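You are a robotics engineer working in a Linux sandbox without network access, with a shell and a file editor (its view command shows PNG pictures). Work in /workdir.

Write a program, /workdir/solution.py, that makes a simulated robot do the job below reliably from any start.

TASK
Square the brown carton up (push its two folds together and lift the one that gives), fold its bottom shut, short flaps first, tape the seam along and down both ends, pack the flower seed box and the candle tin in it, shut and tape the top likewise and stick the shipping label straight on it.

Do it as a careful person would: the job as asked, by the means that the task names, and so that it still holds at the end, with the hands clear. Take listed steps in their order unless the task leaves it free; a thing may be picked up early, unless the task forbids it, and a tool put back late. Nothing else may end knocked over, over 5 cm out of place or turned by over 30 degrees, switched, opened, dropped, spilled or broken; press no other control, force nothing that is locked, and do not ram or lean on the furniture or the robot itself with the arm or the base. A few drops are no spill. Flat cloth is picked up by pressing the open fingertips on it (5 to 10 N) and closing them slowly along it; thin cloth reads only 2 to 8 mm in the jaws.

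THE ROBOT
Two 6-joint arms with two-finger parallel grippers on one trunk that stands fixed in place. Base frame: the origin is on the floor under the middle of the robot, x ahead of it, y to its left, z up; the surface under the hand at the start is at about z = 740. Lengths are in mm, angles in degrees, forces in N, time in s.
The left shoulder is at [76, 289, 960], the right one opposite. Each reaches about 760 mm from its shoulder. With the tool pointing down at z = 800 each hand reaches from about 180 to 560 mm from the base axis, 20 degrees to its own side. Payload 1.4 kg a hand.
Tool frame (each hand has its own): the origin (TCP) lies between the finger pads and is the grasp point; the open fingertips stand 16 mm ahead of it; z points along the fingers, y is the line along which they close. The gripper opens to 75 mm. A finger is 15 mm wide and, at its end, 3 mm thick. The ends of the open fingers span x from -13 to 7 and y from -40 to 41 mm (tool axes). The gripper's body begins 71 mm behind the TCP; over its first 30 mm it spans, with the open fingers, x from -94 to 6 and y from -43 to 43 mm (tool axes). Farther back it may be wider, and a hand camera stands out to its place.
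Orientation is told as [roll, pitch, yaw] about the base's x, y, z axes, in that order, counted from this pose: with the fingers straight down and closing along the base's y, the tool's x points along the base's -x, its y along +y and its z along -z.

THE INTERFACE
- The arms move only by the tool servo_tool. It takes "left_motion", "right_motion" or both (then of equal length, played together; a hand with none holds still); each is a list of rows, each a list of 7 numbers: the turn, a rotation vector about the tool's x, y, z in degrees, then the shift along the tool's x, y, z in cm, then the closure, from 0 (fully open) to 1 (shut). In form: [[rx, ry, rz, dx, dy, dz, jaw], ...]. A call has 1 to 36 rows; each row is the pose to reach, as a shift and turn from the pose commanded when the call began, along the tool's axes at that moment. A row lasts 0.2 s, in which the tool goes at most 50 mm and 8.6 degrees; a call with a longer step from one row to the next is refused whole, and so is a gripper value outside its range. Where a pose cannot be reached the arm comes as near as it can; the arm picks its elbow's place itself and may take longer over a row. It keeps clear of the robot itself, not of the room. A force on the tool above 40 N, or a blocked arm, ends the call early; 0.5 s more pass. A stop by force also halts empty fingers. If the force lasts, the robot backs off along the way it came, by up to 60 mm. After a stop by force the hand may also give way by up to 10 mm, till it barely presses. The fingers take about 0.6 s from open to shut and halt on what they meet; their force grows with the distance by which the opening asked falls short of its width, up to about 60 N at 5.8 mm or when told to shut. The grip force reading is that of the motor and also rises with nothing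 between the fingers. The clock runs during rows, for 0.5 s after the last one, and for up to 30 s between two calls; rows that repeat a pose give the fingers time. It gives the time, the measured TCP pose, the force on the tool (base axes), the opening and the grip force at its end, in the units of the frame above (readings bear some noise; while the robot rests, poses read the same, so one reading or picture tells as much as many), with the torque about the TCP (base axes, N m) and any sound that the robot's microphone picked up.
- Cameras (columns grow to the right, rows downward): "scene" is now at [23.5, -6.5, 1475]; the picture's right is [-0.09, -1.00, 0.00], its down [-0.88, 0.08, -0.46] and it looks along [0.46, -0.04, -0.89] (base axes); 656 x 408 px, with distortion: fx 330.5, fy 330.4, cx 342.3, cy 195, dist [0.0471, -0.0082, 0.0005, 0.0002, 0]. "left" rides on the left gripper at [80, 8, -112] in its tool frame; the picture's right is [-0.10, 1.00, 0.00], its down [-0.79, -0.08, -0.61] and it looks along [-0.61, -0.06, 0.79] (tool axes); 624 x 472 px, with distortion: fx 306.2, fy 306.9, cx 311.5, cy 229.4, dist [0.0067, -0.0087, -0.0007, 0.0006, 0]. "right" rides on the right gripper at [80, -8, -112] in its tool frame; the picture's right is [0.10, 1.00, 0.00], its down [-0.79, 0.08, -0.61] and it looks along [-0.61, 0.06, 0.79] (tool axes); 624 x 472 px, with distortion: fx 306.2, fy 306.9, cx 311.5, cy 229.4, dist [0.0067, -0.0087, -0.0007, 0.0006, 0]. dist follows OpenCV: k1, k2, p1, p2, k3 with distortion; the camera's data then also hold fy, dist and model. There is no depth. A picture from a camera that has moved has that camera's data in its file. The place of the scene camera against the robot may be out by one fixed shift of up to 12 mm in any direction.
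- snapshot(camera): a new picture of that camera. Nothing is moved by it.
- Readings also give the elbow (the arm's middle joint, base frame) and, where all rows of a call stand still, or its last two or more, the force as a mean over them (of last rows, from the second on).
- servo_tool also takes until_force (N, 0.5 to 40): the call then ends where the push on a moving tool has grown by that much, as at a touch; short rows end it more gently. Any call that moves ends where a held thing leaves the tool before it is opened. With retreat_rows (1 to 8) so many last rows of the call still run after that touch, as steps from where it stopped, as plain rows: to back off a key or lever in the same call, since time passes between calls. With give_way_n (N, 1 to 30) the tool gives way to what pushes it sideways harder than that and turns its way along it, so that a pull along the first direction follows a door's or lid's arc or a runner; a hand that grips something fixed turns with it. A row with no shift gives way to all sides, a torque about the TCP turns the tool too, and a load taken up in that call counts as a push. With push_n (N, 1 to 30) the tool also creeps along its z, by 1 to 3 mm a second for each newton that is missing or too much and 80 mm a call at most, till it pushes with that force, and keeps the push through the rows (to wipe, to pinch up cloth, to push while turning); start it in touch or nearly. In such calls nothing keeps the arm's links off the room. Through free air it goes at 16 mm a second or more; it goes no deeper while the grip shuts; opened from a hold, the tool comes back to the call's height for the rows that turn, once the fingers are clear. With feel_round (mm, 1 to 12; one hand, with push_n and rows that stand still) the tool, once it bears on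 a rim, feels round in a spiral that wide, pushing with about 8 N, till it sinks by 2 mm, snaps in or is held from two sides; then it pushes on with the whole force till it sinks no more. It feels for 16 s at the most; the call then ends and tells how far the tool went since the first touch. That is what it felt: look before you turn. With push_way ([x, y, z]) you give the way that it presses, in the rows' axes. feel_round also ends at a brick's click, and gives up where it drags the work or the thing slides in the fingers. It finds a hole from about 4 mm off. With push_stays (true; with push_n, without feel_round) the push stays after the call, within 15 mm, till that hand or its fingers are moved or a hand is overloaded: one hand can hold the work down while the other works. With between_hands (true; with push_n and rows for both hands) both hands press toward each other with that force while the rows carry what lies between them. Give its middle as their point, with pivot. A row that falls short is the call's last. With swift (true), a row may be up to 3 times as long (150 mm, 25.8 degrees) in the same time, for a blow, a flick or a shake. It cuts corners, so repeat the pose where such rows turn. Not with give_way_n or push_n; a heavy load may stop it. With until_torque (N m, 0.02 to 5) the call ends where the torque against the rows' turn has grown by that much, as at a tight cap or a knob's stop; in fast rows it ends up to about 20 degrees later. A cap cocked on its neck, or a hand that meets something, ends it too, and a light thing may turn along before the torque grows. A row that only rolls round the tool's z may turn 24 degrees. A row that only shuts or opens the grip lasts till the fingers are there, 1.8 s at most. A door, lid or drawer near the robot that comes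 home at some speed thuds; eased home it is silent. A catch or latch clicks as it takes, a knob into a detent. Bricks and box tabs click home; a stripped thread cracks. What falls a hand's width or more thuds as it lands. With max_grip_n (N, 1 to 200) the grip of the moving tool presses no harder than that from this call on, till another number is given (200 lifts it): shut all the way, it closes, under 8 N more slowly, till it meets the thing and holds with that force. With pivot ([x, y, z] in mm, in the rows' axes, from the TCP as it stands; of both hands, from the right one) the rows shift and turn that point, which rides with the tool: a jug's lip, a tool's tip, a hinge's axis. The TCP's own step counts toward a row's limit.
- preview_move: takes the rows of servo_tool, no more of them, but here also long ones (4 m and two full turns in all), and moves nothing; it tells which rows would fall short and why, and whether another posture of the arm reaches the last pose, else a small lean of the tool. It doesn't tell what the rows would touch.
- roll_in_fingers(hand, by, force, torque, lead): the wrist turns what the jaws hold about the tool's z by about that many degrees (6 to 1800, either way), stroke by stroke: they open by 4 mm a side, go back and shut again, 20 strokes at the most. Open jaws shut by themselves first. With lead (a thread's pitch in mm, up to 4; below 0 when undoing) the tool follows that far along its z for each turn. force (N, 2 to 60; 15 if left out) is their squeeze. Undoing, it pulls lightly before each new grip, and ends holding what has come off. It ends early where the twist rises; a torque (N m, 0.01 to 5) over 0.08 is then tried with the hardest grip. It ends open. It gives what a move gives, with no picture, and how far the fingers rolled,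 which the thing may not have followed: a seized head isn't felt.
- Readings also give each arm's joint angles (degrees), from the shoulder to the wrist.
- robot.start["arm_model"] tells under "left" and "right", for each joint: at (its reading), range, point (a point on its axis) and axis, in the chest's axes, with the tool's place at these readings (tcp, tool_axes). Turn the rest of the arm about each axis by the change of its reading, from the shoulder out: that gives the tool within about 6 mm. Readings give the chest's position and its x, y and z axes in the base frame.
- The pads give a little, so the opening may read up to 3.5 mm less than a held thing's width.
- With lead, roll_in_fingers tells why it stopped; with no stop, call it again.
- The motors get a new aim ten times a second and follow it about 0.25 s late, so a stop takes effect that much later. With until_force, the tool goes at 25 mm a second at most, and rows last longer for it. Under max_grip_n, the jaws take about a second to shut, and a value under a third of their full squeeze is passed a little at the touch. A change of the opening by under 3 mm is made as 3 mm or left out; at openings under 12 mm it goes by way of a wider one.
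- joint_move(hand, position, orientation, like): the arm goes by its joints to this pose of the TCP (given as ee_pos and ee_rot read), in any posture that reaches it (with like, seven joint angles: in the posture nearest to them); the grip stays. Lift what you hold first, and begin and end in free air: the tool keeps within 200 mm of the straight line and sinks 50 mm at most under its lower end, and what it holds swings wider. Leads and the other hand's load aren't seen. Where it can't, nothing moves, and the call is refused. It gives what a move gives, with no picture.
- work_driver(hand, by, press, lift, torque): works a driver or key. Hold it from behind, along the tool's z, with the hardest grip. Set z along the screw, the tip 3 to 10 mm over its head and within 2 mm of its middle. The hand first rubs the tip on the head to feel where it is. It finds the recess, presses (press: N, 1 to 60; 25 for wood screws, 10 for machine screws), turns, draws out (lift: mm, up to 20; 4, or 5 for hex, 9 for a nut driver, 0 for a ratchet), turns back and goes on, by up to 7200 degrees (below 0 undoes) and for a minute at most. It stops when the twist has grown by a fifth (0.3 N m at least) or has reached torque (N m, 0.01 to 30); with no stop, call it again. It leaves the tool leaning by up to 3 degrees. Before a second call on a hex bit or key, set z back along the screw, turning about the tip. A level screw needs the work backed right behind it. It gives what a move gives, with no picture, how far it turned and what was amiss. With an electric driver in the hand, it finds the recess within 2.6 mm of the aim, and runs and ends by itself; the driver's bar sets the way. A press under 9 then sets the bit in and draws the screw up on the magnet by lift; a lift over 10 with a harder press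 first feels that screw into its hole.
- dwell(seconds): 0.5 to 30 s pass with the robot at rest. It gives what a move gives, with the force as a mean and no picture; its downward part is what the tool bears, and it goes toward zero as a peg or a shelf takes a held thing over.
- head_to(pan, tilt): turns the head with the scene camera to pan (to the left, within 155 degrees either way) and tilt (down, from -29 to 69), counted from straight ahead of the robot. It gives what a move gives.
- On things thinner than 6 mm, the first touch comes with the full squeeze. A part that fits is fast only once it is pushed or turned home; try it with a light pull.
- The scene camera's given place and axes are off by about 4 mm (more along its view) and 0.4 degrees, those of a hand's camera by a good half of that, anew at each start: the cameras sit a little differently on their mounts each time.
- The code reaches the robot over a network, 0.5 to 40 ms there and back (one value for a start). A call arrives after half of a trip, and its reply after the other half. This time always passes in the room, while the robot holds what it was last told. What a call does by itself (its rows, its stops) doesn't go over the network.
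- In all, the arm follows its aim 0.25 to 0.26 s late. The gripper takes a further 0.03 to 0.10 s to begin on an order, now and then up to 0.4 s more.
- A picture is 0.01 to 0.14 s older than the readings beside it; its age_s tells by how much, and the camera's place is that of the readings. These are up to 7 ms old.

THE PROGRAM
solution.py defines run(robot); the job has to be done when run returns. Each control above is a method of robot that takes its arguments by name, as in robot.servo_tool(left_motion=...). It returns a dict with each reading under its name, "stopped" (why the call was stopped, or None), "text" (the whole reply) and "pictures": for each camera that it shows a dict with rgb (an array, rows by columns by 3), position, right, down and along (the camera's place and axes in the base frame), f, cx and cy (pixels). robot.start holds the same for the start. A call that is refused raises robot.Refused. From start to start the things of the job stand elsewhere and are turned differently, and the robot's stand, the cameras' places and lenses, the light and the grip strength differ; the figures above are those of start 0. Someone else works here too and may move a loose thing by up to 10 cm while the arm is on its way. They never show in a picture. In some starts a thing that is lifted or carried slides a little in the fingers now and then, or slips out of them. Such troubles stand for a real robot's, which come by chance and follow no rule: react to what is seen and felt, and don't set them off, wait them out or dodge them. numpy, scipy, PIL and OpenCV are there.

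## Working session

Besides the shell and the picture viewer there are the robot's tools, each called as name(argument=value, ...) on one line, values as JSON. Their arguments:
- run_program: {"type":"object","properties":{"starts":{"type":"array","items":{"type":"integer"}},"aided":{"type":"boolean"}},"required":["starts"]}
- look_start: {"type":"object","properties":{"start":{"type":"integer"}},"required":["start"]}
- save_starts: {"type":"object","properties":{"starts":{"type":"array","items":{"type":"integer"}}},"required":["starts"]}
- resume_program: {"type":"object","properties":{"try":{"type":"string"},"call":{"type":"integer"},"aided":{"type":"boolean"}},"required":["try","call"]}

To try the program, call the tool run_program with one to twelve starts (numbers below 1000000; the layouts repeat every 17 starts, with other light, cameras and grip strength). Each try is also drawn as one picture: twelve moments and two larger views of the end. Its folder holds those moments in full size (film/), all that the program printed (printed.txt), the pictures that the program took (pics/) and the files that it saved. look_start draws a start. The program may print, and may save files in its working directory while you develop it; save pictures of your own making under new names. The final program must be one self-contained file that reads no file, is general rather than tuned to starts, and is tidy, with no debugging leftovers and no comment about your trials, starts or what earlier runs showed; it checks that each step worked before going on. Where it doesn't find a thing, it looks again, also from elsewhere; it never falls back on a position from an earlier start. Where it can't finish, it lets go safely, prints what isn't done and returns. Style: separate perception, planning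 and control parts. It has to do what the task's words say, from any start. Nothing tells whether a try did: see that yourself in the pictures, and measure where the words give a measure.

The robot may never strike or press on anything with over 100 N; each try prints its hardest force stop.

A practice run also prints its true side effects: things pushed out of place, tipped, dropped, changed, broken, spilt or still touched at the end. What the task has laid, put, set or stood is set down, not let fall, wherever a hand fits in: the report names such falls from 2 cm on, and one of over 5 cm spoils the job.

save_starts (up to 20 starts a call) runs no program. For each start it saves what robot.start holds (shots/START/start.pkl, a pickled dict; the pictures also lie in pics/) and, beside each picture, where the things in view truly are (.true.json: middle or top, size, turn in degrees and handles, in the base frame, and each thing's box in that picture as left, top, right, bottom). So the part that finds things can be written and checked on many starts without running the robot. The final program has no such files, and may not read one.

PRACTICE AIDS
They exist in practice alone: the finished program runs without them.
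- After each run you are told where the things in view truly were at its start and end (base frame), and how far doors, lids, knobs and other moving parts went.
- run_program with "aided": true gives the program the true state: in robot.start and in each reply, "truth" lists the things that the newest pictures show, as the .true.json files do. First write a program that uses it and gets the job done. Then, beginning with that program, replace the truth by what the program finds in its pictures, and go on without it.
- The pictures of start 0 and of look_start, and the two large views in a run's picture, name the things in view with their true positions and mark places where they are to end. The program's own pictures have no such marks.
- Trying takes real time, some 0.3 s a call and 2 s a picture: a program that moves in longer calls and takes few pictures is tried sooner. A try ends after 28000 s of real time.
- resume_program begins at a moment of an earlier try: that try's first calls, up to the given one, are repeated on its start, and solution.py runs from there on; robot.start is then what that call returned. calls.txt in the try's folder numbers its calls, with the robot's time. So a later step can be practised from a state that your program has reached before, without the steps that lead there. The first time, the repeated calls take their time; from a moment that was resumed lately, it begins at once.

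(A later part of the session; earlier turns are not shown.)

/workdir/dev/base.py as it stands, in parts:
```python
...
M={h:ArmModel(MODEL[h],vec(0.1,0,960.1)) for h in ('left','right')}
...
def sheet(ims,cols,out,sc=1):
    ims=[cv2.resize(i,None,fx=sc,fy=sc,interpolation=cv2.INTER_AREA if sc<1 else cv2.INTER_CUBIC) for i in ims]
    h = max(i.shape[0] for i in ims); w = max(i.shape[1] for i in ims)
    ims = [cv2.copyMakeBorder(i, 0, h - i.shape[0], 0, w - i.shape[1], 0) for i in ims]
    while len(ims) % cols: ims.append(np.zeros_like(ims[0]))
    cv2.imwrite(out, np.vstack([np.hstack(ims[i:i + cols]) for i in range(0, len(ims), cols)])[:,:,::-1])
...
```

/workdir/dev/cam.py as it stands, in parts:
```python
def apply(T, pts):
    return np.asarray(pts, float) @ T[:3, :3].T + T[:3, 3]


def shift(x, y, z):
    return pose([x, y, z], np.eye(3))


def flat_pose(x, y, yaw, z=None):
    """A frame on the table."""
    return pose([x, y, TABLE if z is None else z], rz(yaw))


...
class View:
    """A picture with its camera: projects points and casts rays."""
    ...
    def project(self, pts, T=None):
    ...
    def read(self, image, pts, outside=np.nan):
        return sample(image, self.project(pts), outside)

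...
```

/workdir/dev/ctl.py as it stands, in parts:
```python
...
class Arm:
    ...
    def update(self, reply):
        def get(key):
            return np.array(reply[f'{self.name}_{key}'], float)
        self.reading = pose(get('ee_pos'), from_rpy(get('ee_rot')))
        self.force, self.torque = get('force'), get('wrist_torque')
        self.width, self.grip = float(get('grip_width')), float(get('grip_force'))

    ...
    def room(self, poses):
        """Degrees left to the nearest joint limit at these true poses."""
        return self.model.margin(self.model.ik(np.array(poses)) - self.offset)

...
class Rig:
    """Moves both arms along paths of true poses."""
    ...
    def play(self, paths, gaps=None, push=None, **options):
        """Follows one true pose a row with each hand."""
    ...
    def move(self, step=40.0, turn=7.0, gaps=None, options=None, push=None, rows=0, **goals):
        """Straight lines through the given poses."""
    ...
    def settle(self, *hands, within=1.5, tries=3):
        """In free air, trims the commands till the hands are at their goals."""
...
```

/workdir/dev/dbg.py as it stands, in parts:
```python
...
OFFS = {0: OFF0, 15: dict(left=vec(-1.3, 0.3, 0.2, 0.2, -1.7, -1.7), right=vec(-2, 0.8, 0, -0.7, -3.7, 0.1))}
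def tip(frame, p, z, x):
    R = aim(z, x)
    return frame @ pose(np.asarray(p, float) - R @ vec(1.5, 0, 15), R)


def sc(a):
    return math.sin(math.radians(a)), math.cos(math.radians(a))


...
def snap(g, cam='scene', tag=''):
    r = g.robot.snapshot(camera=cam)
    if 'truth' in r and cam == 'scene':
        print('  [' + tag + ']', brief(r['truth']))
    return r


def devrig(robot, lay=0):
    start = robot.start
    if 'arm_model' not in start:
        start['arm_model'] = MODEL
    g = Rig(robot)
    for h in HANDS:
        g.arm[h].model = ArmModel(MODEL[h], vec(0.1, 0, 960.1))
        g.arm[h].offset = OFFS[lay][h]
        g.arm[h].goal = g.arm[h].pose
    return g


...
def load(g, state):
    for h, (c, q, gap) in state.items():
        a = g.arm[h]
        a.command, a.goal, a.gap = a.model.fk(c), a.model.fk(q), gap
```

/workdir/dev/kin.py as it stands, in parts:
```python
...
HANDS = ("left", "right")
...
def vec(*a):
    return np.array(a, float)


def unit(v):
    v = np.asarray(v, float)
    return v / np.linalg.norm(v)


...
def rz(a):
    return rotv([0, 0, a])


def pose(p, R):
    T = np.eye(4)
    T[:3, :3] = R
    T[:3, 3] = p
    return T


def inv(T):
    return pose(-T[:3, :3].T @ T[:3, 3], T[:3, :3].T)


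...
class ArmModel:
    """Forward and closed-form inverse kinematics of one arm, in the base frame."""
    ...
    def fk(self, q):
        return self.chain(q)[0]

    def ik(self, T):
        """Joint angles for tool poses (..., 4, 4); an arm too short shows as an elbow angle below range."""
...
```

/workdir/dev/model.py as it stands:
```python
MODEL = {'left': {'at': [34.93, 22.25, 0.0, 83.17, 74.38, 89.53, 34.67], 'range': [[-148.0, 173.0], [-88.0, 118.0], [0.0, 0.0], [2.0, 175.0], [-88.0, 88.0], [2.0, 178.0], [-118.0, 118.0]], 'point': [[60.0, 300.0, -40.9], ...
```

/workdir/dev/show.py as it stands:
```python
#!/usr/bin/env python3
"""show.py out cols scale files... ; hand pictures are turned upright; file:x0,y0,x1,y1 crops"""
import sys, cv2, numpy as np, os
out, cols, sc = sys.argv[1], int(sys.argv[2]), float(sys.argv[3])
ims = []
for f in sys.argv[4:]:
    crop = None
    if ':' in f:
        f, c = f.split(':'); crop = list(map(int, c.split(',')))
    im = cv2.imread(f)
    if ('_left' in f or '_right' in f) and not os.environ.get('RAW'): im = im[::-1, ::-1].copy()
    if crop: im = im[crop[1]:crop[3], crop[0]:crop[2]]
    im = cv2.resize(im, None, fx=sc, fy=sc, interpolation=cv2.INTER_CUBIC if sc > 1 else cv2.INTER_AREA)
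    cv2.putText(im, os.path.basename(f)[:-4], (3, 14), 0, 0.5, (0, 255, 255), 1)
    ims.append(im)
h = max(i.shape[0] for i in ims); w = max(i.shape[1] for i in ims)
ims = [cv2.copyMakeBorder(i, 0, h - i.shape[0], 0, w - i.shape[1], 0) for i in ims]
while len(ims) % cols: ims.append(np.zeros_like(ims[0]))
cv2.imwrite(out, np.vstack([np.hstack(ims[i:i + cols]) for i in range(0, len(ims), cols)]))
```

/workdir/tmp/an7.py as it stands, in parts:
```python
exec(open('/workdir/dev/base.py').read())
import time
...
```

View /workdir/runs/016_start15/film.png

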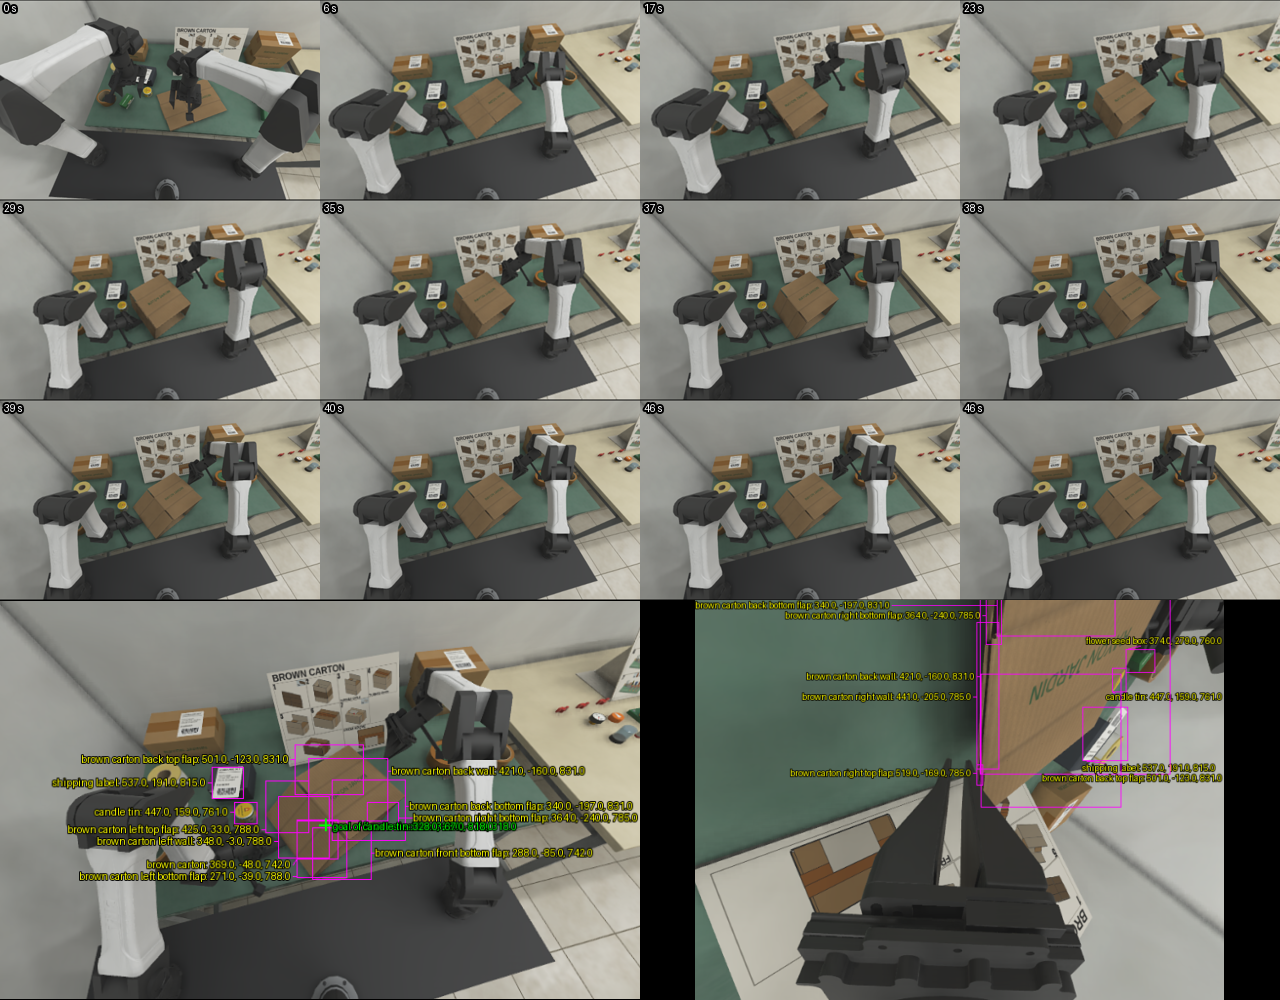

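```bash
cd /workdir; python3 - <<'E'
s=open('dev/dbg.py').read()
s=s[:s.index('def devrig')]+'''STATES = []


def devrig(robot, lay=0):
    start = robot.start
    if 'arm_model' not in start:
        start['arm_model'] = MODEL
    g = Rig(robot)
    for h in HANDS:
        g.arm[h].model = ArmModel(MODEL[h], vec(0.1, 0, 960.1))
        g.arm[h].offset = OFFS[lay][h]
        g.arm[h].goal = g.arm[h].pose
    if start['time_s'] > 0.5:
        STATES.extend(s for s in pickle.load(open(RESUME + '/states.pkl', 'rb')) if s[0] <= start['time_s'] + 0.01)
        for h, d in STATES[-1][1].items(): g.arm[h].__dict__.update(d)
    send = g.send
    def logged(*a, **k):
        r = send(*a, **k)
        STATES.append((g.reply['time_s'], {h: {k: np.copy(getattr(a, k)) if k != 'gap' else a.gap for k in ('command', 'goal', 'gap', 'lead', 'push', 'trim')} for h, a in g.arm.items()}))
        pickle.dump(STATES, open('states.pkl', 'wb'))
        return r
    g.send = logged
    return g
'''
open('dev/dbg.py','w').write(s)
E
cat > dev/b.sh <<'E'
#!/bin/bash
# b.sh exp.py [resume-run-folder]
cd /workdir/dev; (cat kin.py model.py cam.py per.py ctl.py dbg.py "$1"; echo "RESUME = '/workdir/runs/$2'") > ../solution.py; python3 -m py_compile ../solution.py
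E
cat > dev/exp9.py <<'E'
C = flat_pose(370, -47, -65.6)
Z = vec(0, 0, 1); U = C[:3, 0]; V = C[:3, 1]
def L(u, z, t=45): s, c = sc(t); return tip(C, (u, 0, z), (s, 0, -c), (0, -1, 0))
def R(u, z, t=45): s, c = sc(t); return tip(C, (u, 0, z), rz(-24) @ (-s, 0, -c), rz(-8) @ (0, -1, 0))
def arc(a, r=150, out=4, t=45): s, c = sc(a); return R(110 + r * c + out * s, 3.5 + r * s - out * c, t)
def run(robot):
    g = devrig(robot, 15)
    robot.head_to(pan=-14, tilt=58)
    def tips(tag):
        print(tag, *[f"{h[0]} {apply(inv(C) @ g.arm[h].pose, vec(1.5, 0, 15))} F{g.arm[h].force @ C[:3,:3]}" for h in HANDS], end='')
        snap(g)
    g.move(left=[L(-130, 100), L(-120, 10)], right=[R(280, 100), R(272, 12)], gaps=dict(left=0, right=7)); g.settle(*HANDS)
    g.move(left=L(-120, 1), right=R(272, -1), step=3, push=dict(left=-1 * Z, right=-1 * Z))
    g.move(left=L(-113, 1), right=R(264, -1), rows=6, push=dict(left=6 * U - 2 * Z, right=-6 * U - 2 * Z))
    g.move(left=L(-113, 1), right=R(264, 10), rows=4, push=dict(left=15 * U - 3 * Z, right=-15 * U))
    for a, H in ((12, 12), (25, 6), (45, 2)):
        g.move(left=L(-113, 1), right=arc(a, 150, 5), step=10, push=dict(left=H * U - 4 * Z, right=-H * U))
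    tips('45')
    g.move(left=L(-113, 1, 58), right=arc(45, 160, 25), rows=4, push=dict(left=-4 * Z, right=0 * U)); tips('free')
    g.move(right=[arc(30, 150, 20, 60), arc(40, 125, 8, 60)], step=10); tips('under')
    for a in (70, 90, 100, 110):
        g.move(right=arc(a, 125, 6, 55), step=10); tips(f'{a}')
        g.move(right=arc(a - 25, 125, 6, 58), step=15); tips('   free')
    robot.dwell(seconds=5); tips('later')
E
dev/b.sh exp9.py
```

```text
(no output)
```

run_program(starts=[15], aided=true)

```text
start 15: the program ran to its end; ended at 37 s after 31 calls; force stops 0; side effects: wo carton right is still touched; wo carton back is still touched; wo carton left is still touched; picture: runs/017_start15/film.png
truly, at the start (base frame, mm): brown carton middle [369.0, -47.0, 742.0], turned -66.0 degrees; flower seed box middle [374.0, 279.0, 760.0], turned -20.0 degrees; brown carton inside top [329.0, -65.0, 818.0], turned -66.0 degrees; candle tin middle [447.0, 159.0, 761.0], turned -176.0 degrees; shipping label middle [537.0, 191.0, 815.0], turned -100.0 degrees; brown carton left bottom flap middle [277.0, -50.0, 748.0], turned to 0.0 degrees (shut 90.0, open 0.0); brown carton front bottom flap middle [288.0, -84.0, 742.0], turned to 0.0 degrees (shut 90.0, open 0.0); brown carton left wall middle [355.0, -15.0, 748.0], turned to 2.0 degrees (shut 90.0, open 0.0); brown carton left top flap middle [432.0, 20.0, 748.0], turned to 0.0 degrees (shut 90.0, open 0.0); brown carton back bottom flap middle [350.0, -220.0, 751.0], turned to 0.0 degrees (shut 90.0, open 0.0); brown carton front top flap middle [450.0, -10.0, 742.0], turned to 0.0 degrees (shut 90.0, open 0.0); brown carton back wall middle [431.0, -183.0, 751.0], turned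 to 178.0 degrees (shut 90.0, open 0.0); brown carton back top flap middle [512.0, -147.0, 751.0], turned to 0.0 degrees (shut 90.0, open 0.0); spare tape roll middle [385.0, 405.0, 764.0], turned -90.0 degrees; label feeder middle [563.0, 186.0, 777.0], turned -100.0 degrees; spare printer roll middle [605.0, 375.0, 780.0], turned -90.0 degrees
truly, at the end (base frame, mm): brown carton middle [369.0, -42.0, 742.0], turned -65.0 degrees; flower seed box middle [374.0, 279.0, 760.0], turned -20.0 degrees; brown carton inside top [328.0, -61.0, 819.0], turned -65.0 degrees; candle tin middle [447.0, 159.0, 761.0], turned -176.0 degrees; shipping label middle [537.0, 191.0, 815.0], turned -100.0 degrees; brown carton left wall middle [324.0, 54.0, 820.0], turned to 86.0 degrees (shut 90.0, open 0.0); brown carton right wall middle [418.0, -149.0, 818.0], turned to 86.0 degrees (shut 90.0, open 0.0); brown carton left bottom flap middle [247.0, 19.0, 820.0], turned to 0.0 degrees (shut 90.0, open 0.0); brown carton left top flap middle [402.0, 90.0, 820.0], turned to 0.0 degrees (shut 90.0, open 0.0); brown carton right bottom flap middle [340.0, -185.0, 818.0], turned to -0.0 degrees (shut 90.0, open 0.0); brown carton right top flap middle [495.0, -114.0, 818.0], turned to -0.0 degrees (shut 90.0, open 0.0); brown carton back wall middle [373.0, -53.0, 896.0], turned to 94.0 degrees (shut 90.0, open 0.0); brown carton front bottom flap middle [288.0, -80.0, 743.0], turned to 0.5 degrees (shut 90.0, open 0.0); brown carton back bottom flap middle [293.0, -90.0, 896.0], turned to 0.0 degrees (shut 90.0, open 0.0); brown carton front top flap middle [449.0, -5.0, 742.0], turned to 0.0 degrees (shut 90.0, open 0.0); brown carton back top flap middle [454.0, -16.0, 896.0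], turned to 0.0 degrees (shut 90.0, open 0.0)
truly, parts that move: brown carton left bottom flap turns from 90 (shut) to 0 (open) degrees: 0 at the start, 0 to 0 on the way, 0 at the end; brown carton front bottom flap turns from 90 (shut) to 0 (open) degrees: 0 at the start, 0 to 0.5 on the way, 0.5 at the end; brown carton left wall turns from 90 (shut) to 0 (open) degrees: 2 at the start, 2 to 107.5 on the way, 86 at the end; brown carton left top flap turns from 90 (shut) to 0 (open) degrees: 0 at the start, 0 to 0 on the way, 0 at the end; brown carton back bottom flap turns from 90 (shut) to 0 (open) degrees: 0 at the start, 0 to 0 on the way, 0 at the end; brown carton front top flap turns from 90 (shut) to 0 (open) degrees: 0 at the start, 0 to 0 on the way, 0 at the end; brown carton back wall turns from 90 (shut) to 0 (open) degrees: 178 at the start, 72.5 to 178 on the way, 94 at the end; brown carton back top flap turns from 90 (shut) to 0 (open) degrees: 0 at the start, 0 to 0 on the way, 0 at the end
45 l [-112.9    3.1    0.8] F[-6.5 -0.   7.2] r [224.1  -0.2 102.4] F[3.5 0.6 0.4]  [] Lw=44 carton [370, -48, 743] y-66 t0;
free l [-114.1    2.6    1.5] F[-1.1  1.6  4.6] r [243.9   0.3  96.6] F[ 0.5 -0.2  0.1]  [] Lw=27 carton [370, -47, 753] y-66 t6;
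under l [-115.7    1.2    1.3] F[-1.3  0.4  5.5] r [236.4   4.   80.1] F[8.1 0.  1.7]  [] Lw=35 carton [370, -45, 742] y-65 t0;
70 l [-119.2   -5.9    1.2] F[-3.8 -0.4  7.7] r [168.5   8.6 133.8] F[5.8 0.4 4.6]  [] Lw=68 carton [370, -41, 742] y-65 t0;
   free l [-119.2   -5.9    1.3] F[-3.8 -0.1  7.7] r [214.7   8.4 102.4] F[ 2.7 -0.8  4.2]  [] Lw=46 carton [370, -41, 742] y-65 t0;
90 l [-119.3   -6.     1.3] F[-3.8 -0.1  7.2] r [116.7   9.1 144.9] F[2.7 3.2 5.1]  [] Lw=89 carton [370, -42, 743] y-65 t0;
   free l [-119.2   -5.9    1.3] F[-4.7 -0.1  6. ] r [169.5   7.3 132.8] F[ 1.1 -1.8  4.4]  [] Lw=68 carton [369, -42, 742] y-65 t0;
100 l [-119.3   -6.     1.3] F[-2.9 -0.2  6.8] r [ 91.9   7.8 144. ] F[1.6 2.7 3.2]  [] Lw=99 carton [369, -42, 743] y-65 t1;
   free l [-119.2   -6.1    1.3] F[-4.1  0.1  7.1] r [148.4   6.5 140.1] F[ 0.1 -1.5  4.9]  [] Lw=77 carton [369, -42, 742] y-65 t0;
110 l [-119.3   -6.     1.3] F[-2.5 -0.1  6.8] r [ 70.2   7.3 139.7] F[1.1 1.6 3.3]  [] Lw=108 carton [369, -42, 743] y-65 t1;
   free l [-119.3   -6.     1.3] F[-3.9  0.2  6.6] r [125.3   6.6 144.4] F[-0.9 -0.1  4.4]  [] Lw=86 carton [369, -42, 742] y-65 t0;
later l [-119.3   -6.     1.3] F[-3.9  0.2  6.6] r [125.3   6.6 144.4] F[-0.9 -0.1  4.4]  [] Lw=86 carton [369, -42, 742] y-65 t0;
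```

```bash
cd /workdir; python3 - <<'E'
s=open('dev/exp9.py').read()
s=s[:s.index("    tips('45')")]+'''    g.move(left=L(-113, 1, 60), right=[arc(70, 150, 6), arc(90, 150, 7)], step=12, push=dict(left=-4 * Z, right=0 * U)); tips('90')
    for u in (135, 160, 190):
        g.move(right=R(u, 152), rows=3); tips('  free')
    g.move(right=[R(215, 110, 60), R(200, 100, 60)], gaps=dict(right=0), step=15); tips('low')
    for a in (100, 115):
        g.move(right=[arc(b, 125, 4, 55) for b in range(70, a + 1, 15)], step=10); tips(f'{a}')
        for u in (130, 160, 190):
            g.move(right=R(u, 125, 55), rows=3); tips('  free')
    robot.dwell(seconds=5); tips('later')
'''
open('dev/exp9.py','w').write(s)
E
dev/b.sh exp9.py
```

```text
(no output)
```

run_program(starts=[15], aided=true)

```text
start 15: the program ran to its end; ended at 43 s after 38 calls; force stops 0; side effects: none; picture: runs/018_start15/film.png
truly, at the start (base frame, mm): brown carton middle [369.0, -47.0, 742.0], turned -66.0 degrees; flower seed box middle [374.0, 279.0, 760.0], turned -20.0 degrees; brown carton inside top [329.0, -65.0, 818.0], turned -66.0 degrees; candle tin middle [447.0, 159.0, 761.0], turned -176.0 degrees; shipping label middle [537.0, 191.0, 815.0], turned -100.0 degrees; brown carton left bottom flap middle [277.0, -50.0, 748.0], turned to 0.0 degrees (shut 90.0, open 0.0); brown carton front bottom flap middle [288.0, -84.0, 742.0], turned to 0.0 degrees (shut 90.0, open 0.0); brown carton left wall middle [355.0, -15.0, 748.0], turned to 2.0 degrees (shut 90.0, open 0.0); brown carton left top flap middle [432.0, 20.0, 748.0], turned to 0.0 degrees (shut 90.0, open 0.0); brown carton back bottom flap middle [350.0, -220.0, 751.0], turned to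 0.0 degrees (shut 90.0, open 0.0); brown carton front top flap middle [450.0, -10.0, 742.0], turned to 0.0 degrees (shut 90.0, open 0.0); brown carton back wall middle [431.0, -183.0, 751.0], turned to 178.0 degrees (shut 90.0, open 0.0); brown carton back top flap middle [512.0, -147.0, 751.0], turned to 0.0 degrees (shut 90.0, open 0.0); spare tape roll middle [385.0, 405.0, 764.0], turned -90.0 degrees; label feeder middle [563.0, 186.0, 777.0], turned -100.0 degrees; spare printer roll middle [605.0, 375.0, 780.0], turned -90.0 degrees
truly, at the end (base frame, mm): brown carton middle [383.0, -43.0, 742.0], turned -71.0 degrees; flower seed box middle [374.0, 279.0, 760.0], turned -20.0 degrees; brown carton inside top [341.0, -58.0, 819.0], turned -71.0 degrees; candle tin middle [447.0, 159.0, 761.0], turned -176.0 degrees; shipping label middle [537.0, 191.0, 815.0], turned -100.0 degrees; brown carton left wall middle [368.0, 1.0, 784.0], turned to 30.6 degrees (shut 90.0, open 0.0); brown carton back wall middle [426.0, -165.0, 822.0], turned to 149.4 degrees (shut 90.0, open 0.0); brown carton right wall middle [441.0, -209.0, 780.0], turned to 30.6 degrees (shut 90.0, open 0.0); brown carton left bottom flap middle [288.0, -27.0, 784.0], turned to 0.0 degrees (shut 90.0, open 0.0); brown carton back bottom flap middle [342.0, -194.0, 822.0], turned to 0.0 degrees (shut 90.0, open 0.0); brown carton back top flap middle [510.0, -135.0, 822.0], turned to 0.0 degrees (shut 90.0, open 0.0); brown carton right bottom flap middle [361.0, -237.0, 780.0], turned to -0.0 degrees (shut 90.0, open 0.0); brown carton right top flap middle [521.0, -180.0, 780.0], turned to -0.0 degrees (shut 90.0, open 0.0); brown carton left top flap middle [448.0, 29.0, 784.0], turned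 to 0.0 degrees (shut 90.0, open 0.0); brown carton front bottom flap middle [299.0, -72.0, 742.0], turned to -0.0 degrees (shut 90.0, open 0.0); brown carton front top flap middle [467.0, -13.0, 742.0], turned to 0.0 degrees (shut 90.0, open 0.0)
truly, parts that move: brown carton left bottom flap turns from 90 (shut) to 0 (open) degrees: 0 at the start, 0 to 0 on the way, 0 at the end; brown carton front bottom flap turns from 90 (shut) to 0 (open) degrees: 0 at the start, 0 to 0 on the way, -0 at the end; brown carton left wall turns from 90 (shut) to 0 (open) degrees: 2 at the start, 2 to 87.9 on the way, 30.6 at the end; brown carton left top flap turns from 90 (shut) to 0 (open) degrees: 0 at the start, 0 to 0 on the way, 0 at the end; brown carton back bottom flap turns from 90 (shut) to 0 (open) degrees: 0 at the start, 0 to 0 on the way, 0 at the end; brown carton front top flap turns from 90 (shut) to 0 (open) degrees: 0 at the start, 0 to 0 on the way, 0 at the end; brown carton back wall turns from 90 (shut) to 0 (open) degrees: 178 at the start, 92.1 to 178 on the way, 149.4 at the end; brown carton back top flap turns from 90 (shut) to 0 (open) degrees: 0 at the start, 0 to 0 on the way, 0 at the end
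90 l [-114.1    3.7    1.6] F[-0.7  1.   4.1] r [122.9   1.5 150.4] F[2.2 1.4 0.5]  [] Lw=88 carton [374, -46, 744] y-71 t1;
  free l [-114.     3.5    1.6] F[0.2 0.2 4. ] r [137.8   1.2 152.3] F[ 0.2 -1.6  0.1]  [] Lw=82 carton [379, -45, 745] y-72 t1;
  free l [-114.     3.5    1.6] F[-0.5  1.1  3.9] r [164.2   0.2 151.3] F[ 0.1 -2.1 -0.4]  [] Lw=70 carton [381, -44, 747] y-72 t3;
  free l [-114.     3.5    1.6] F[0.1 1.  3.7] r [191.8  -1.9 150.6] F[-1.5 -2.1 -0.3]  [] Lw=31 carton [383, -43, 742] y-71 t0;
low l [-114.     3.5    1.6] F[-0.2  0.5  4.8] r [198.2  -3.5  94.6] F[ 1.8  0.6 -1. ]  [] Lw=31 carton [383, -43, 742] y-71 t0;
100 l [-114.     3.5    1.6] F[0.9 1.6 5.3] r [ 90.8  -2.1 125.7] F[ 1.5  2.4 -1.5]  [] Lw=31 carton [383, -43, 742] y-71 t0;
  free l [-114.     3.5    1.6] F[-0.9  0.2  3.3] r [129.5  -0.8 125.2] F[-1.4 -1.2  0.4]  [] Lw=31 carton [383, -43, 742] y-71 t0;
  free l [-114.     3.5    1.6] F[-0.5  1.3  3.7] r [161.   -0.1 126.3] F[-2.6 -1.4  0.6]  [] Lw=31 carton [383, -43, 742] y-71 t0;
  free l [-114.     3.5    1.6] F[-1.2  0.7  5.3] r [190.8   0.6 124.3] F[-2.2 -0.7  0.5]  [] Lw=31 carton [383, -43, 742] y-71 t0;
115 l [-114.     3.5    1.6] F[0.1 0.7 5. ] r [ 60.4  -2.4 116.6] F[ 0.6  0.9 -0.3]  [] Lw=31 carton [383, -43, 742] y-71 t0;
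  free l [-114.     3.5    1.6] F[0.  0.5 3.2] r [130.8  -1.8 124.8] F[-0.8 -1.2  0.1]  [] Lw=31 carton [383, -43, 742] y-71 t0;
  free l [-114.     3.5    1.6] F[0.6 1.5 4.6] r [159.6  -0.9 125.8] F[-1.6 -1.4  0.8]  [] Lw=31 carton [383, -43, 742] y-71 t0;
  free l [-114.     3.5    1.6] F[0.3 0.1 3.4] r [190.4   0.2 126.2] F[-1.4 -1.6  0.6]  [] Lw=31 carton [383, -43, 742] y-71 t0;
later l [-114.     3.5    1.6] F[0.3 0.1 3.4] r [190.4   0.2 126.2] F[-1.4 -1.6  0.6]  [] Lw=31 carton [383, -43, 742] y-71 t0;
```

```bash
cd /workdir
cat > dev/exp10.py <<'E'
def look(g, h, target, d, az, el, roll=0):
    """camera at distance d from target, direction az (deg, where camera stands), el elevation"""
    s, c = sc(el); sa, ca = sc(az)
    along = -vec(c * ca, c * sa, s)
    right = vec(sa, -ca, 0)
    Rc = np.column_stack([right, np.cross(along, right), along]) @ rz(roll)
    m = 1 if h == 'right' else -1
    Rm = np.column_stack([unit([0.1 * m, 1, 0]), unit([-0.79, 0.08 * m, -0.61]), unit([-0.61, 0.06 * m, 0.79])])
    Uu, _, Vt = np.linalg.svd(Rm)
    return pose(np.asarray(target) - d * along, Rc) @ inv(pose([80, -8 * m, -112], Uu @ Vt))
def run(robot):
    g = devrig(robot, 15)
    robot.head_to(pan=-40, tilt=50)
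    G = flat_pose(460, -531, -11)
    log = []
    for tgt, d, az, el, roll in (((-60, 0, 30), 230, 170, 88, 180), ((80, 0, 30), 210, 170, 88, 180), ((110, 0, 30), 200, 100, 45, 180), ((100, 0, 30), 200, 180, 55, 180), ((0, 0, 30), 230, 90, 50, 180), ((110, 0, 30), 200, 60, 45, 180), ((100, 0, 30), 220, 240, 55, 180)):
        best = None
        for r in range(0, 360, 15):
            T = look(g, 'right', apply(G, tgt), d, az, el, r)
            low = apply(T, [(0, 0, 16), (-94, 0, -72), (100, 0, -116), (-44, 0, -160)])[:, 2].min()
            m = min(g.right.room([T])[0], 15) - abs((r + 180) % 360 - 180) / 40
            if low > 815 and (best is None or m > best[0]): best = (m, r, T)
        if best is None or g.right.room([best[2]])[0] < 2: print('skip', az, el); continue
        q0, q1 = g.right.model.ik(g.right.goal), g.right.model.ik(best[2])
        n = int(np.abs(q1 - q0).max() / 5) + 2
        g.play(dict(right=list(g.right.model.fk(np.linspace(q0, q1, n)[1:]))))
        r = robot.snapshot(camera='right')
        log.append((r['pictures']['right'], g.right.reading))
    pickle.dump(log, open('log.pkl', 'wb'))
E
dev/b.sh exp10.py
```

```text
(no output)
```

run_program(starts=[15], aided=true)

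```text
start 15: the program ran to its end; ended at 23 s after 9 calls; force stops 0; side effects: none; picture: runs/019_start15/film.png
truly, at the start (base frame, mm): brown carton middle [369.0, -47.0, 742.0], turned -66.0 degrees; flower seed box middle [374.0, 279.0, 760.0], turned -20.0 degrees; brown carton inside top [329.0, -65.0, 818.0], turned -66.0 degrees; candle tin middle [447.0, 159.0, 761.0], turned -176.0 degrees; shipping label middle [537.0, 191.0, 815.0], turned -100.0 degrees; brown carton left bottom flap middle [277.0, -50.0, 748.0], turned to 0.0 degrees (shut 90.0, open 0.0); brown carton front bottom flap middle [288.0, -84.0, 742.0], turned to 0.0 degrees (shut 90.0, open 0.0); brown carton left wall middle [355.0, -15.0, 748.0], turned to 2.0 degrees (shut 90.0, open 0.0); brown carton left top flap middle [432.0, 20.0, 748.0], turned to 0.0 degrees (shut 90.0, open 0.0); brown carton back bottom flap middle [350.0, -220.0, 751.0], turned to 0.0 degrees (shut 90.0, open 0.0); brown carton front top flap middle [450.0, -10.0, 742.0], turned to 0.0 degrees (shut 90.0, open 0.0); brown carton back wall middle [431.0, -183.0, 751.0], turned to 178.0 degrees (shut 90.0, open 0.0); brown carton back top flap middle [512.0, -147.0, 751.0], turned to 0.0 degrees (shut 90.0, open 0.0); spare tape roll middle [385.0, 405.0, 764.0], turned -90.0 degrees; label feeder middle [563.0, 186.0, 777.0], turned -100.0 degrees; spare printer roll middle [605.0, 375.0, 780.0], turned -90.0 degrees
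truly, at the end (base frame, mm): brown carton middle [369.0, -47.0, 742.0], turned -66.0 degrees; flower seed box middle [374.0, 279.0, 760.0], turned -20.0 degrees; brown carton inside top [329.0, -65.0, 818.0], turned -66.0 degrees; candle tin middle [447.0, 159.0, 761.0], turned -176.0 degrees; shipping label middle [537.0, 191.0, 815.0], turned -100.0 degrees; green tape gun middle [460.0, -531.0, 769.0], turned -11.0 degrees; spare tape roll middle [465.0, -705.0, 764.0], turned -90.0 degrees; packed parcel middle [800.0, -645.0, 875.0], turned -95.0 degrees; packed parcel middle [795.0, -650.0, 785.0], turned -88.0 degrees; brown carton left wall middle [355.0, -15.0, 748.0], turned to 2.0 degrees (shut 90.0, open 0.0); brown carton left top flap middle [432.0, 20.0, 748.0], turned to 0.0 degrees (shut 90.0, open 0.0); brown carton left bottom flap middle [277.0, -50.0, 748.0], turned to 0.0 degrees (shut 90.0, open 0.0); spare tape roll middle [385.0, 405.0, 764.0], turned -90.0 degrees; brown carton front top flap middle [450.0, -10.0, 742.0], turned to 0.0 degrees (shut 90.0, open 0.0); label feeder middle [563.0, 186.0, 777.0], turned -100.0 degrees; brown carton front bottom flap middle [288.0, -84.0, 742.0], turned to 0.0 degrees (shut 90.0, open 0.0)
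truly, parts that move: brown carton left bottom flap turns from 90 (shut) to 0 (open) degrees: 0 at the start, 0 to 0 on the way, 0 at the end; brown carton front bottom flap turns from 90 (shut) to 0 (open) degrees: 0 at the start, 0 to 0 on the way, 0 at the end; brown carton left wall turns from 90 (shut) to 0 (open) degrees: 2 at the start, 2 to 2 on the way, 2 at the end; brown carton left top flap turns from 90 (shut) to 0 (open) degrees: 0 at the start, 0 to 0 on the way, 0 at the end; brown carton back bottom flap turns from 90 (shut) to 0 (open) degrees: 0 at the start, 0 to 0 on the way, 0 at the end; brown carton front top flap turns from 90 (shut) to 0 (open) degrees: 0 at the start, 0 to 0 on the way, 0 at the end; brown carton back wall turns from 90 (shut) to 0 (open) degrees: 178 at the start, 178 to 178 on the way, 178 at the end; brown carton back top flap turns from 90 (shut) to 0 (open) degrees: 0 at the start, 0 to 0 on the way, 0 at the end
skip 100 45
skip 180 55
skip 60 45
```

```bash
cd /workdir; ls runs/019_start15/pics/*right.png; python3 dev/show.py tmp/a.png 2 1.1 $(ls runs/019_start15/pics/*right.png | tail -4)
```

```text
runs/019_start15/pics/000_right.png
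runs/019_start15/pics/004_right.png
runs/019_start15/pics/006_right.png
runs/019_start15/pics/009_right.png
runs/019_start15/pics/012_right.png
```

View /workdir/tmp/a.png

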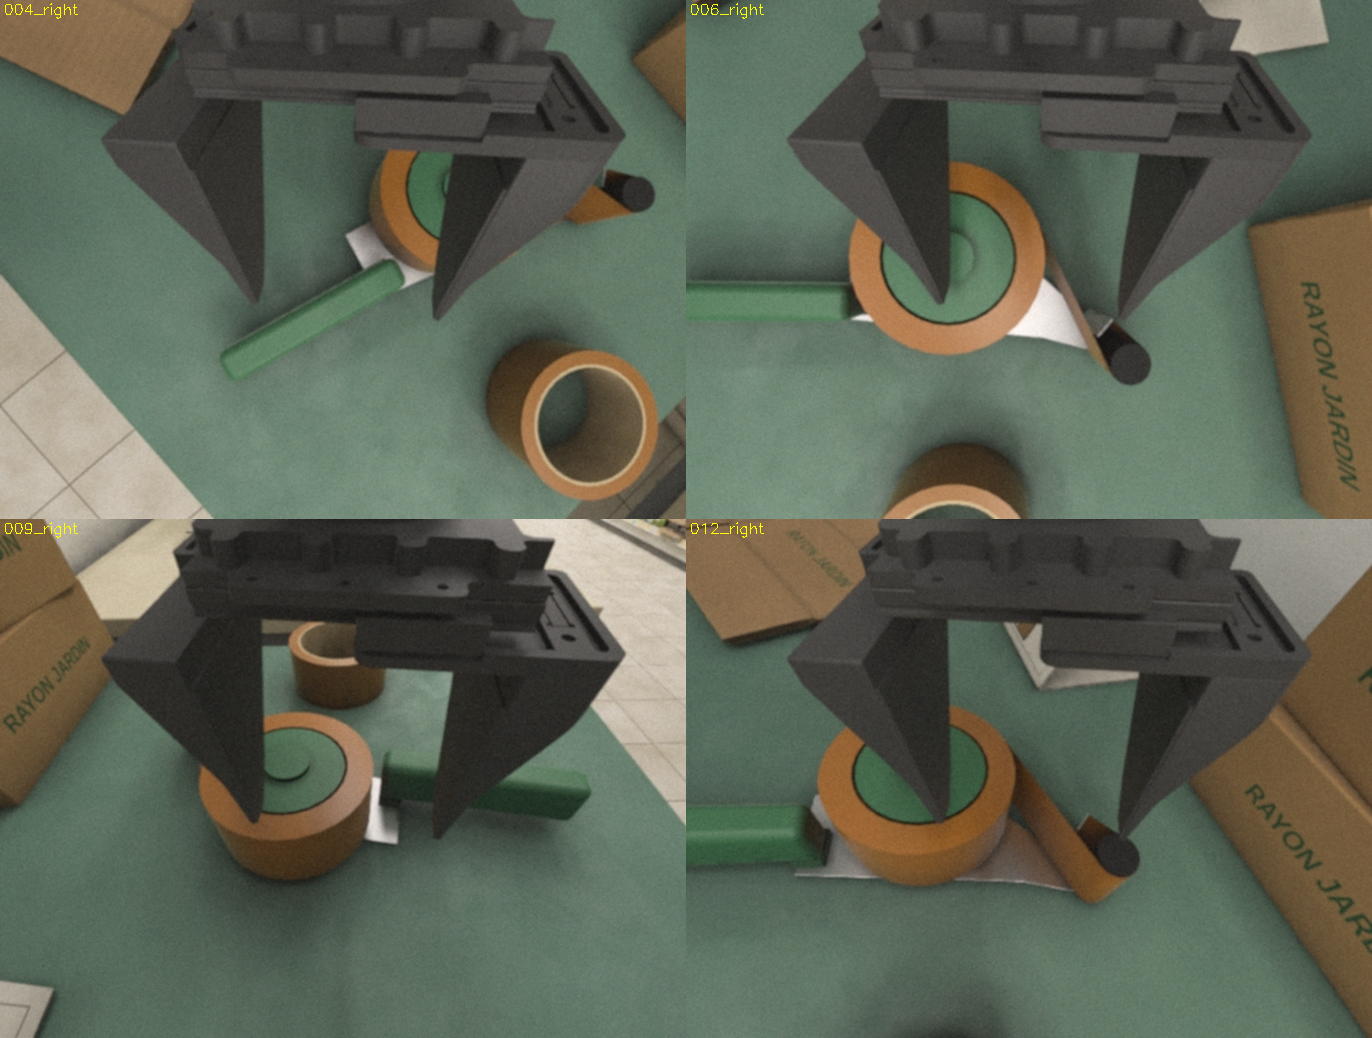

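```bash
cd /workdir; cat > tmp/an10.py <<'E'
exec(open('/workdir/dev/base.py').read())
off=vec(-2, 0.8, 0, -0.7, -3.7, 0.1)
log=pickle.load(open('runs/019_start15/log.pkl','rb'))
G=flat_pose(460,-531,-11)
ims=[]
for i,z in ((1,793),(1,742),(0,784),(3,793)):
    pic,tool=log[i]
    v=View(pic); m=M['right']
    v.T=m.fk(m.ik(tool)+off)@inv(tool)@v.told
    k=0.4
    X,Y=np.meshgrid(np.arange(-170,180,k),np.arange(75,-85,-k))
    p=v.project(apply(G,np.stack([X,Y,0*X+z-740],-1))).astype(np.float32)
    im=cv2.remap(v.rgb,p[...,0],p[...,1],cv2.INTER_CUBIC)
    for a in range(-160,180,20):
        for b in range(-80,80,20): cv2.circle(im,(int((a+170)/k),int((75-b)/k)),2 if a%100==0 and b==0 else 1,(255,0,0) if b==0 or a%100==0 else (255,255,255),-1)
    cv2.putText(im,f'{i} z{z}',(5,15),0,.6,(255,255,0)); ims.append(im)
sheet(ims,2,'tmp/a.png',0.9)
E
python3 tmp/an10.py
```

```text
(no output)
```

View /workdir/tmp/a.png

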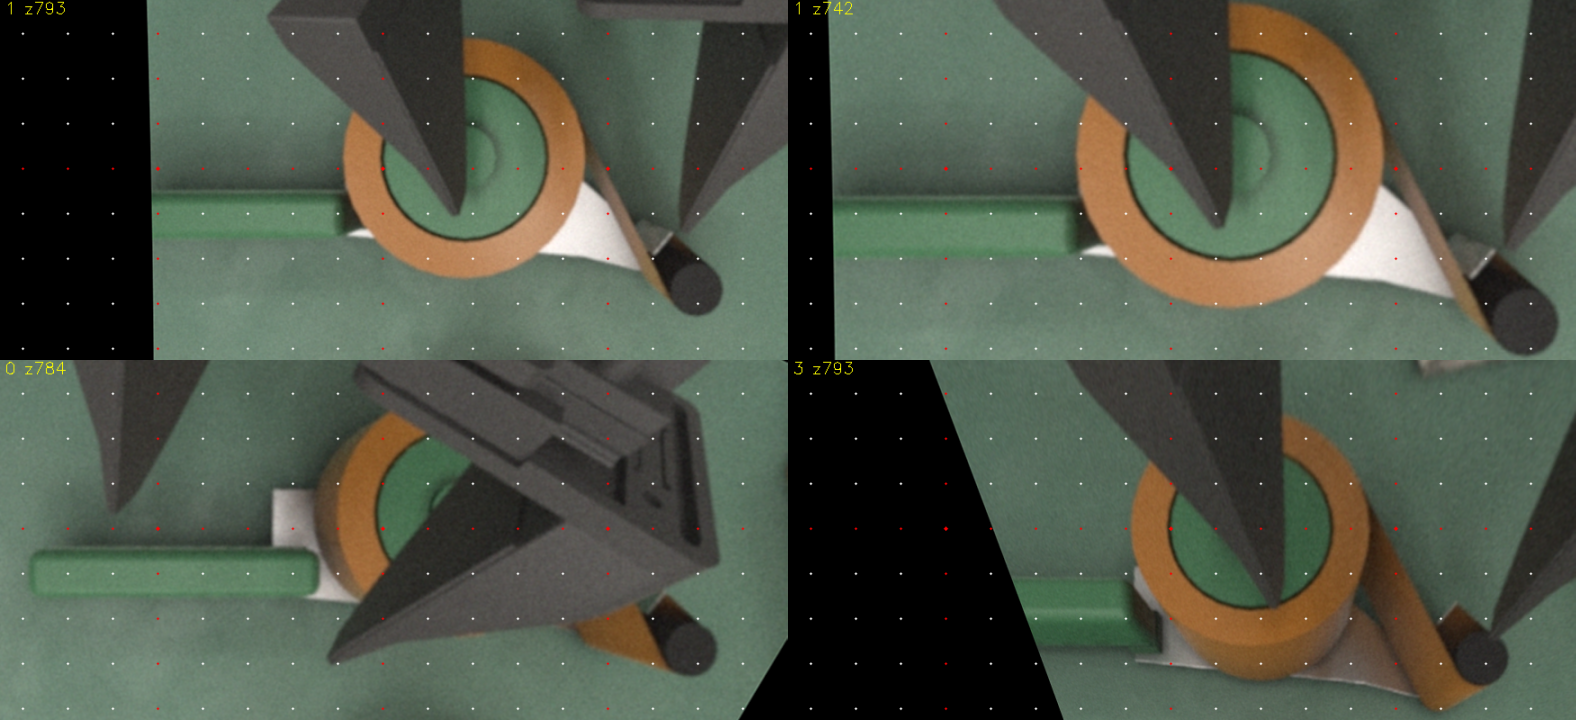

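```bash
cd /workdir
cat > dev/exp11.py <<'E'
C = flat_pose(370, -47, -65.6)
Z = vec(0, 0, 1); U = C[:3, 0]; V = C[:3, 1]
def L(u, z, t=45): s, c = sc(t); return tip(C, (u, 0, z), (s, 0, -c), (0, -1, 0))
def R(u, z, t=45): s, c = sc(t); return tip(C, (u, 0, z), rz(-24) @ (-s, 0, -c), rz(-8) @ (0, -1, 0))
def arc(a, r=150, out=4, t=45): s, c = sc(a); return R(110 + r * c + out * s, 3.5 + r * s - out * c, t)
def tips(g, tag):
    print(tag, *[f"{h[0]} {apply(inv(C) @ g.arm[h].pose, vec(1.5, 0, 15)).round()} F{(g.arm[h].force @ C[:3,:3]).round()}" for h in HANDS], end='')
    snap(g)
def squared(g):
    g.robot.head_to(pan=-14, tilt=58)
    g.move(left=[L(-130, 100), L(-120, 10)], right=[R(280, 100), R(272, 12)], gaps=dict(left=0, right=7)); g.settle(*HANDS)
    g.move(left=L(-120, 1), right=R(272, -1), step=3, push=dict(left=-1 * Z, right=-1 * Z))
    g.move(left=L(-113, 1), right=R(264, -1), rows=6, push=dict(left=6 * U - 2 * Z, right=-6 * U - 2 * Z))
    g.move(left=L(-113, 1), right=R(264, 10), rows=4, push=dict(left=15 * U - 3 * Z, right=-15 * U))
    for a, H in ((12, 12), (25, 6), (45, 3)):
        g.move(left=L(-113, 1), right=arc(a, 150, 5), step=10, push=dict(left=H * U - 4 * Z, right=-H * U))
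    g.move(left=L(-113, 1), right=[arc(70, 146, 5), arc(90, 143, 6)], step=12, push=dict(left=-4 * Z, right=0 * U))
def run(robot):
    g = devrig(robot, 15)
    squared(g); tips(g, '90')
    g.move(left=[L(-135, 15), L(-150, 190, 30), L(-40, 190, 25), L(-40, 165, 25)], push=dict(left=0 * Z)); tips(g, 'over')
    g.move(left=L(-40, 157, 25), rows=4, push=dict(left=-5 * Z)); tips(g, 'press')
    g.move(right=[R(150, 150), R(190, 170)], gaps=dict(right=0)); tips(g, 'free')
    def F(a, r=62):
        s, c = sc(a)
        p = vec(112, -48, 0) + r * vec(-s, -c, 0) + 3 * vec(c, -s, 0) + (0, 0, 85)
        return tip(C, p, rz(-20 - a * 0.4) @ (-1, 0, -0.15), (0, -1, 0))
    g.move(right=[shift(*(U * 50 + Z * 60)) @ F(0), shift(*(U * 20)) @ F(0)])
    for top in (45, 90, 120):
        g.move(right=[F(a) for a in range(0, top + 1, 15)], step=12); tips(g, f'{top}')
        g.move(right=[F(a) for a in range(top, -1, -15)] + [shift(*(U * 10)) @ F(0)], step=20); tips(g, '  back')
    g.move(left=L(-40, 175, 25), rows=4, push=dict(left=0 * Z)); tips(g, 'let go')
    snap(g, 'right')
E
dev/b.sh exp11.py
```

```text
(no output)
```

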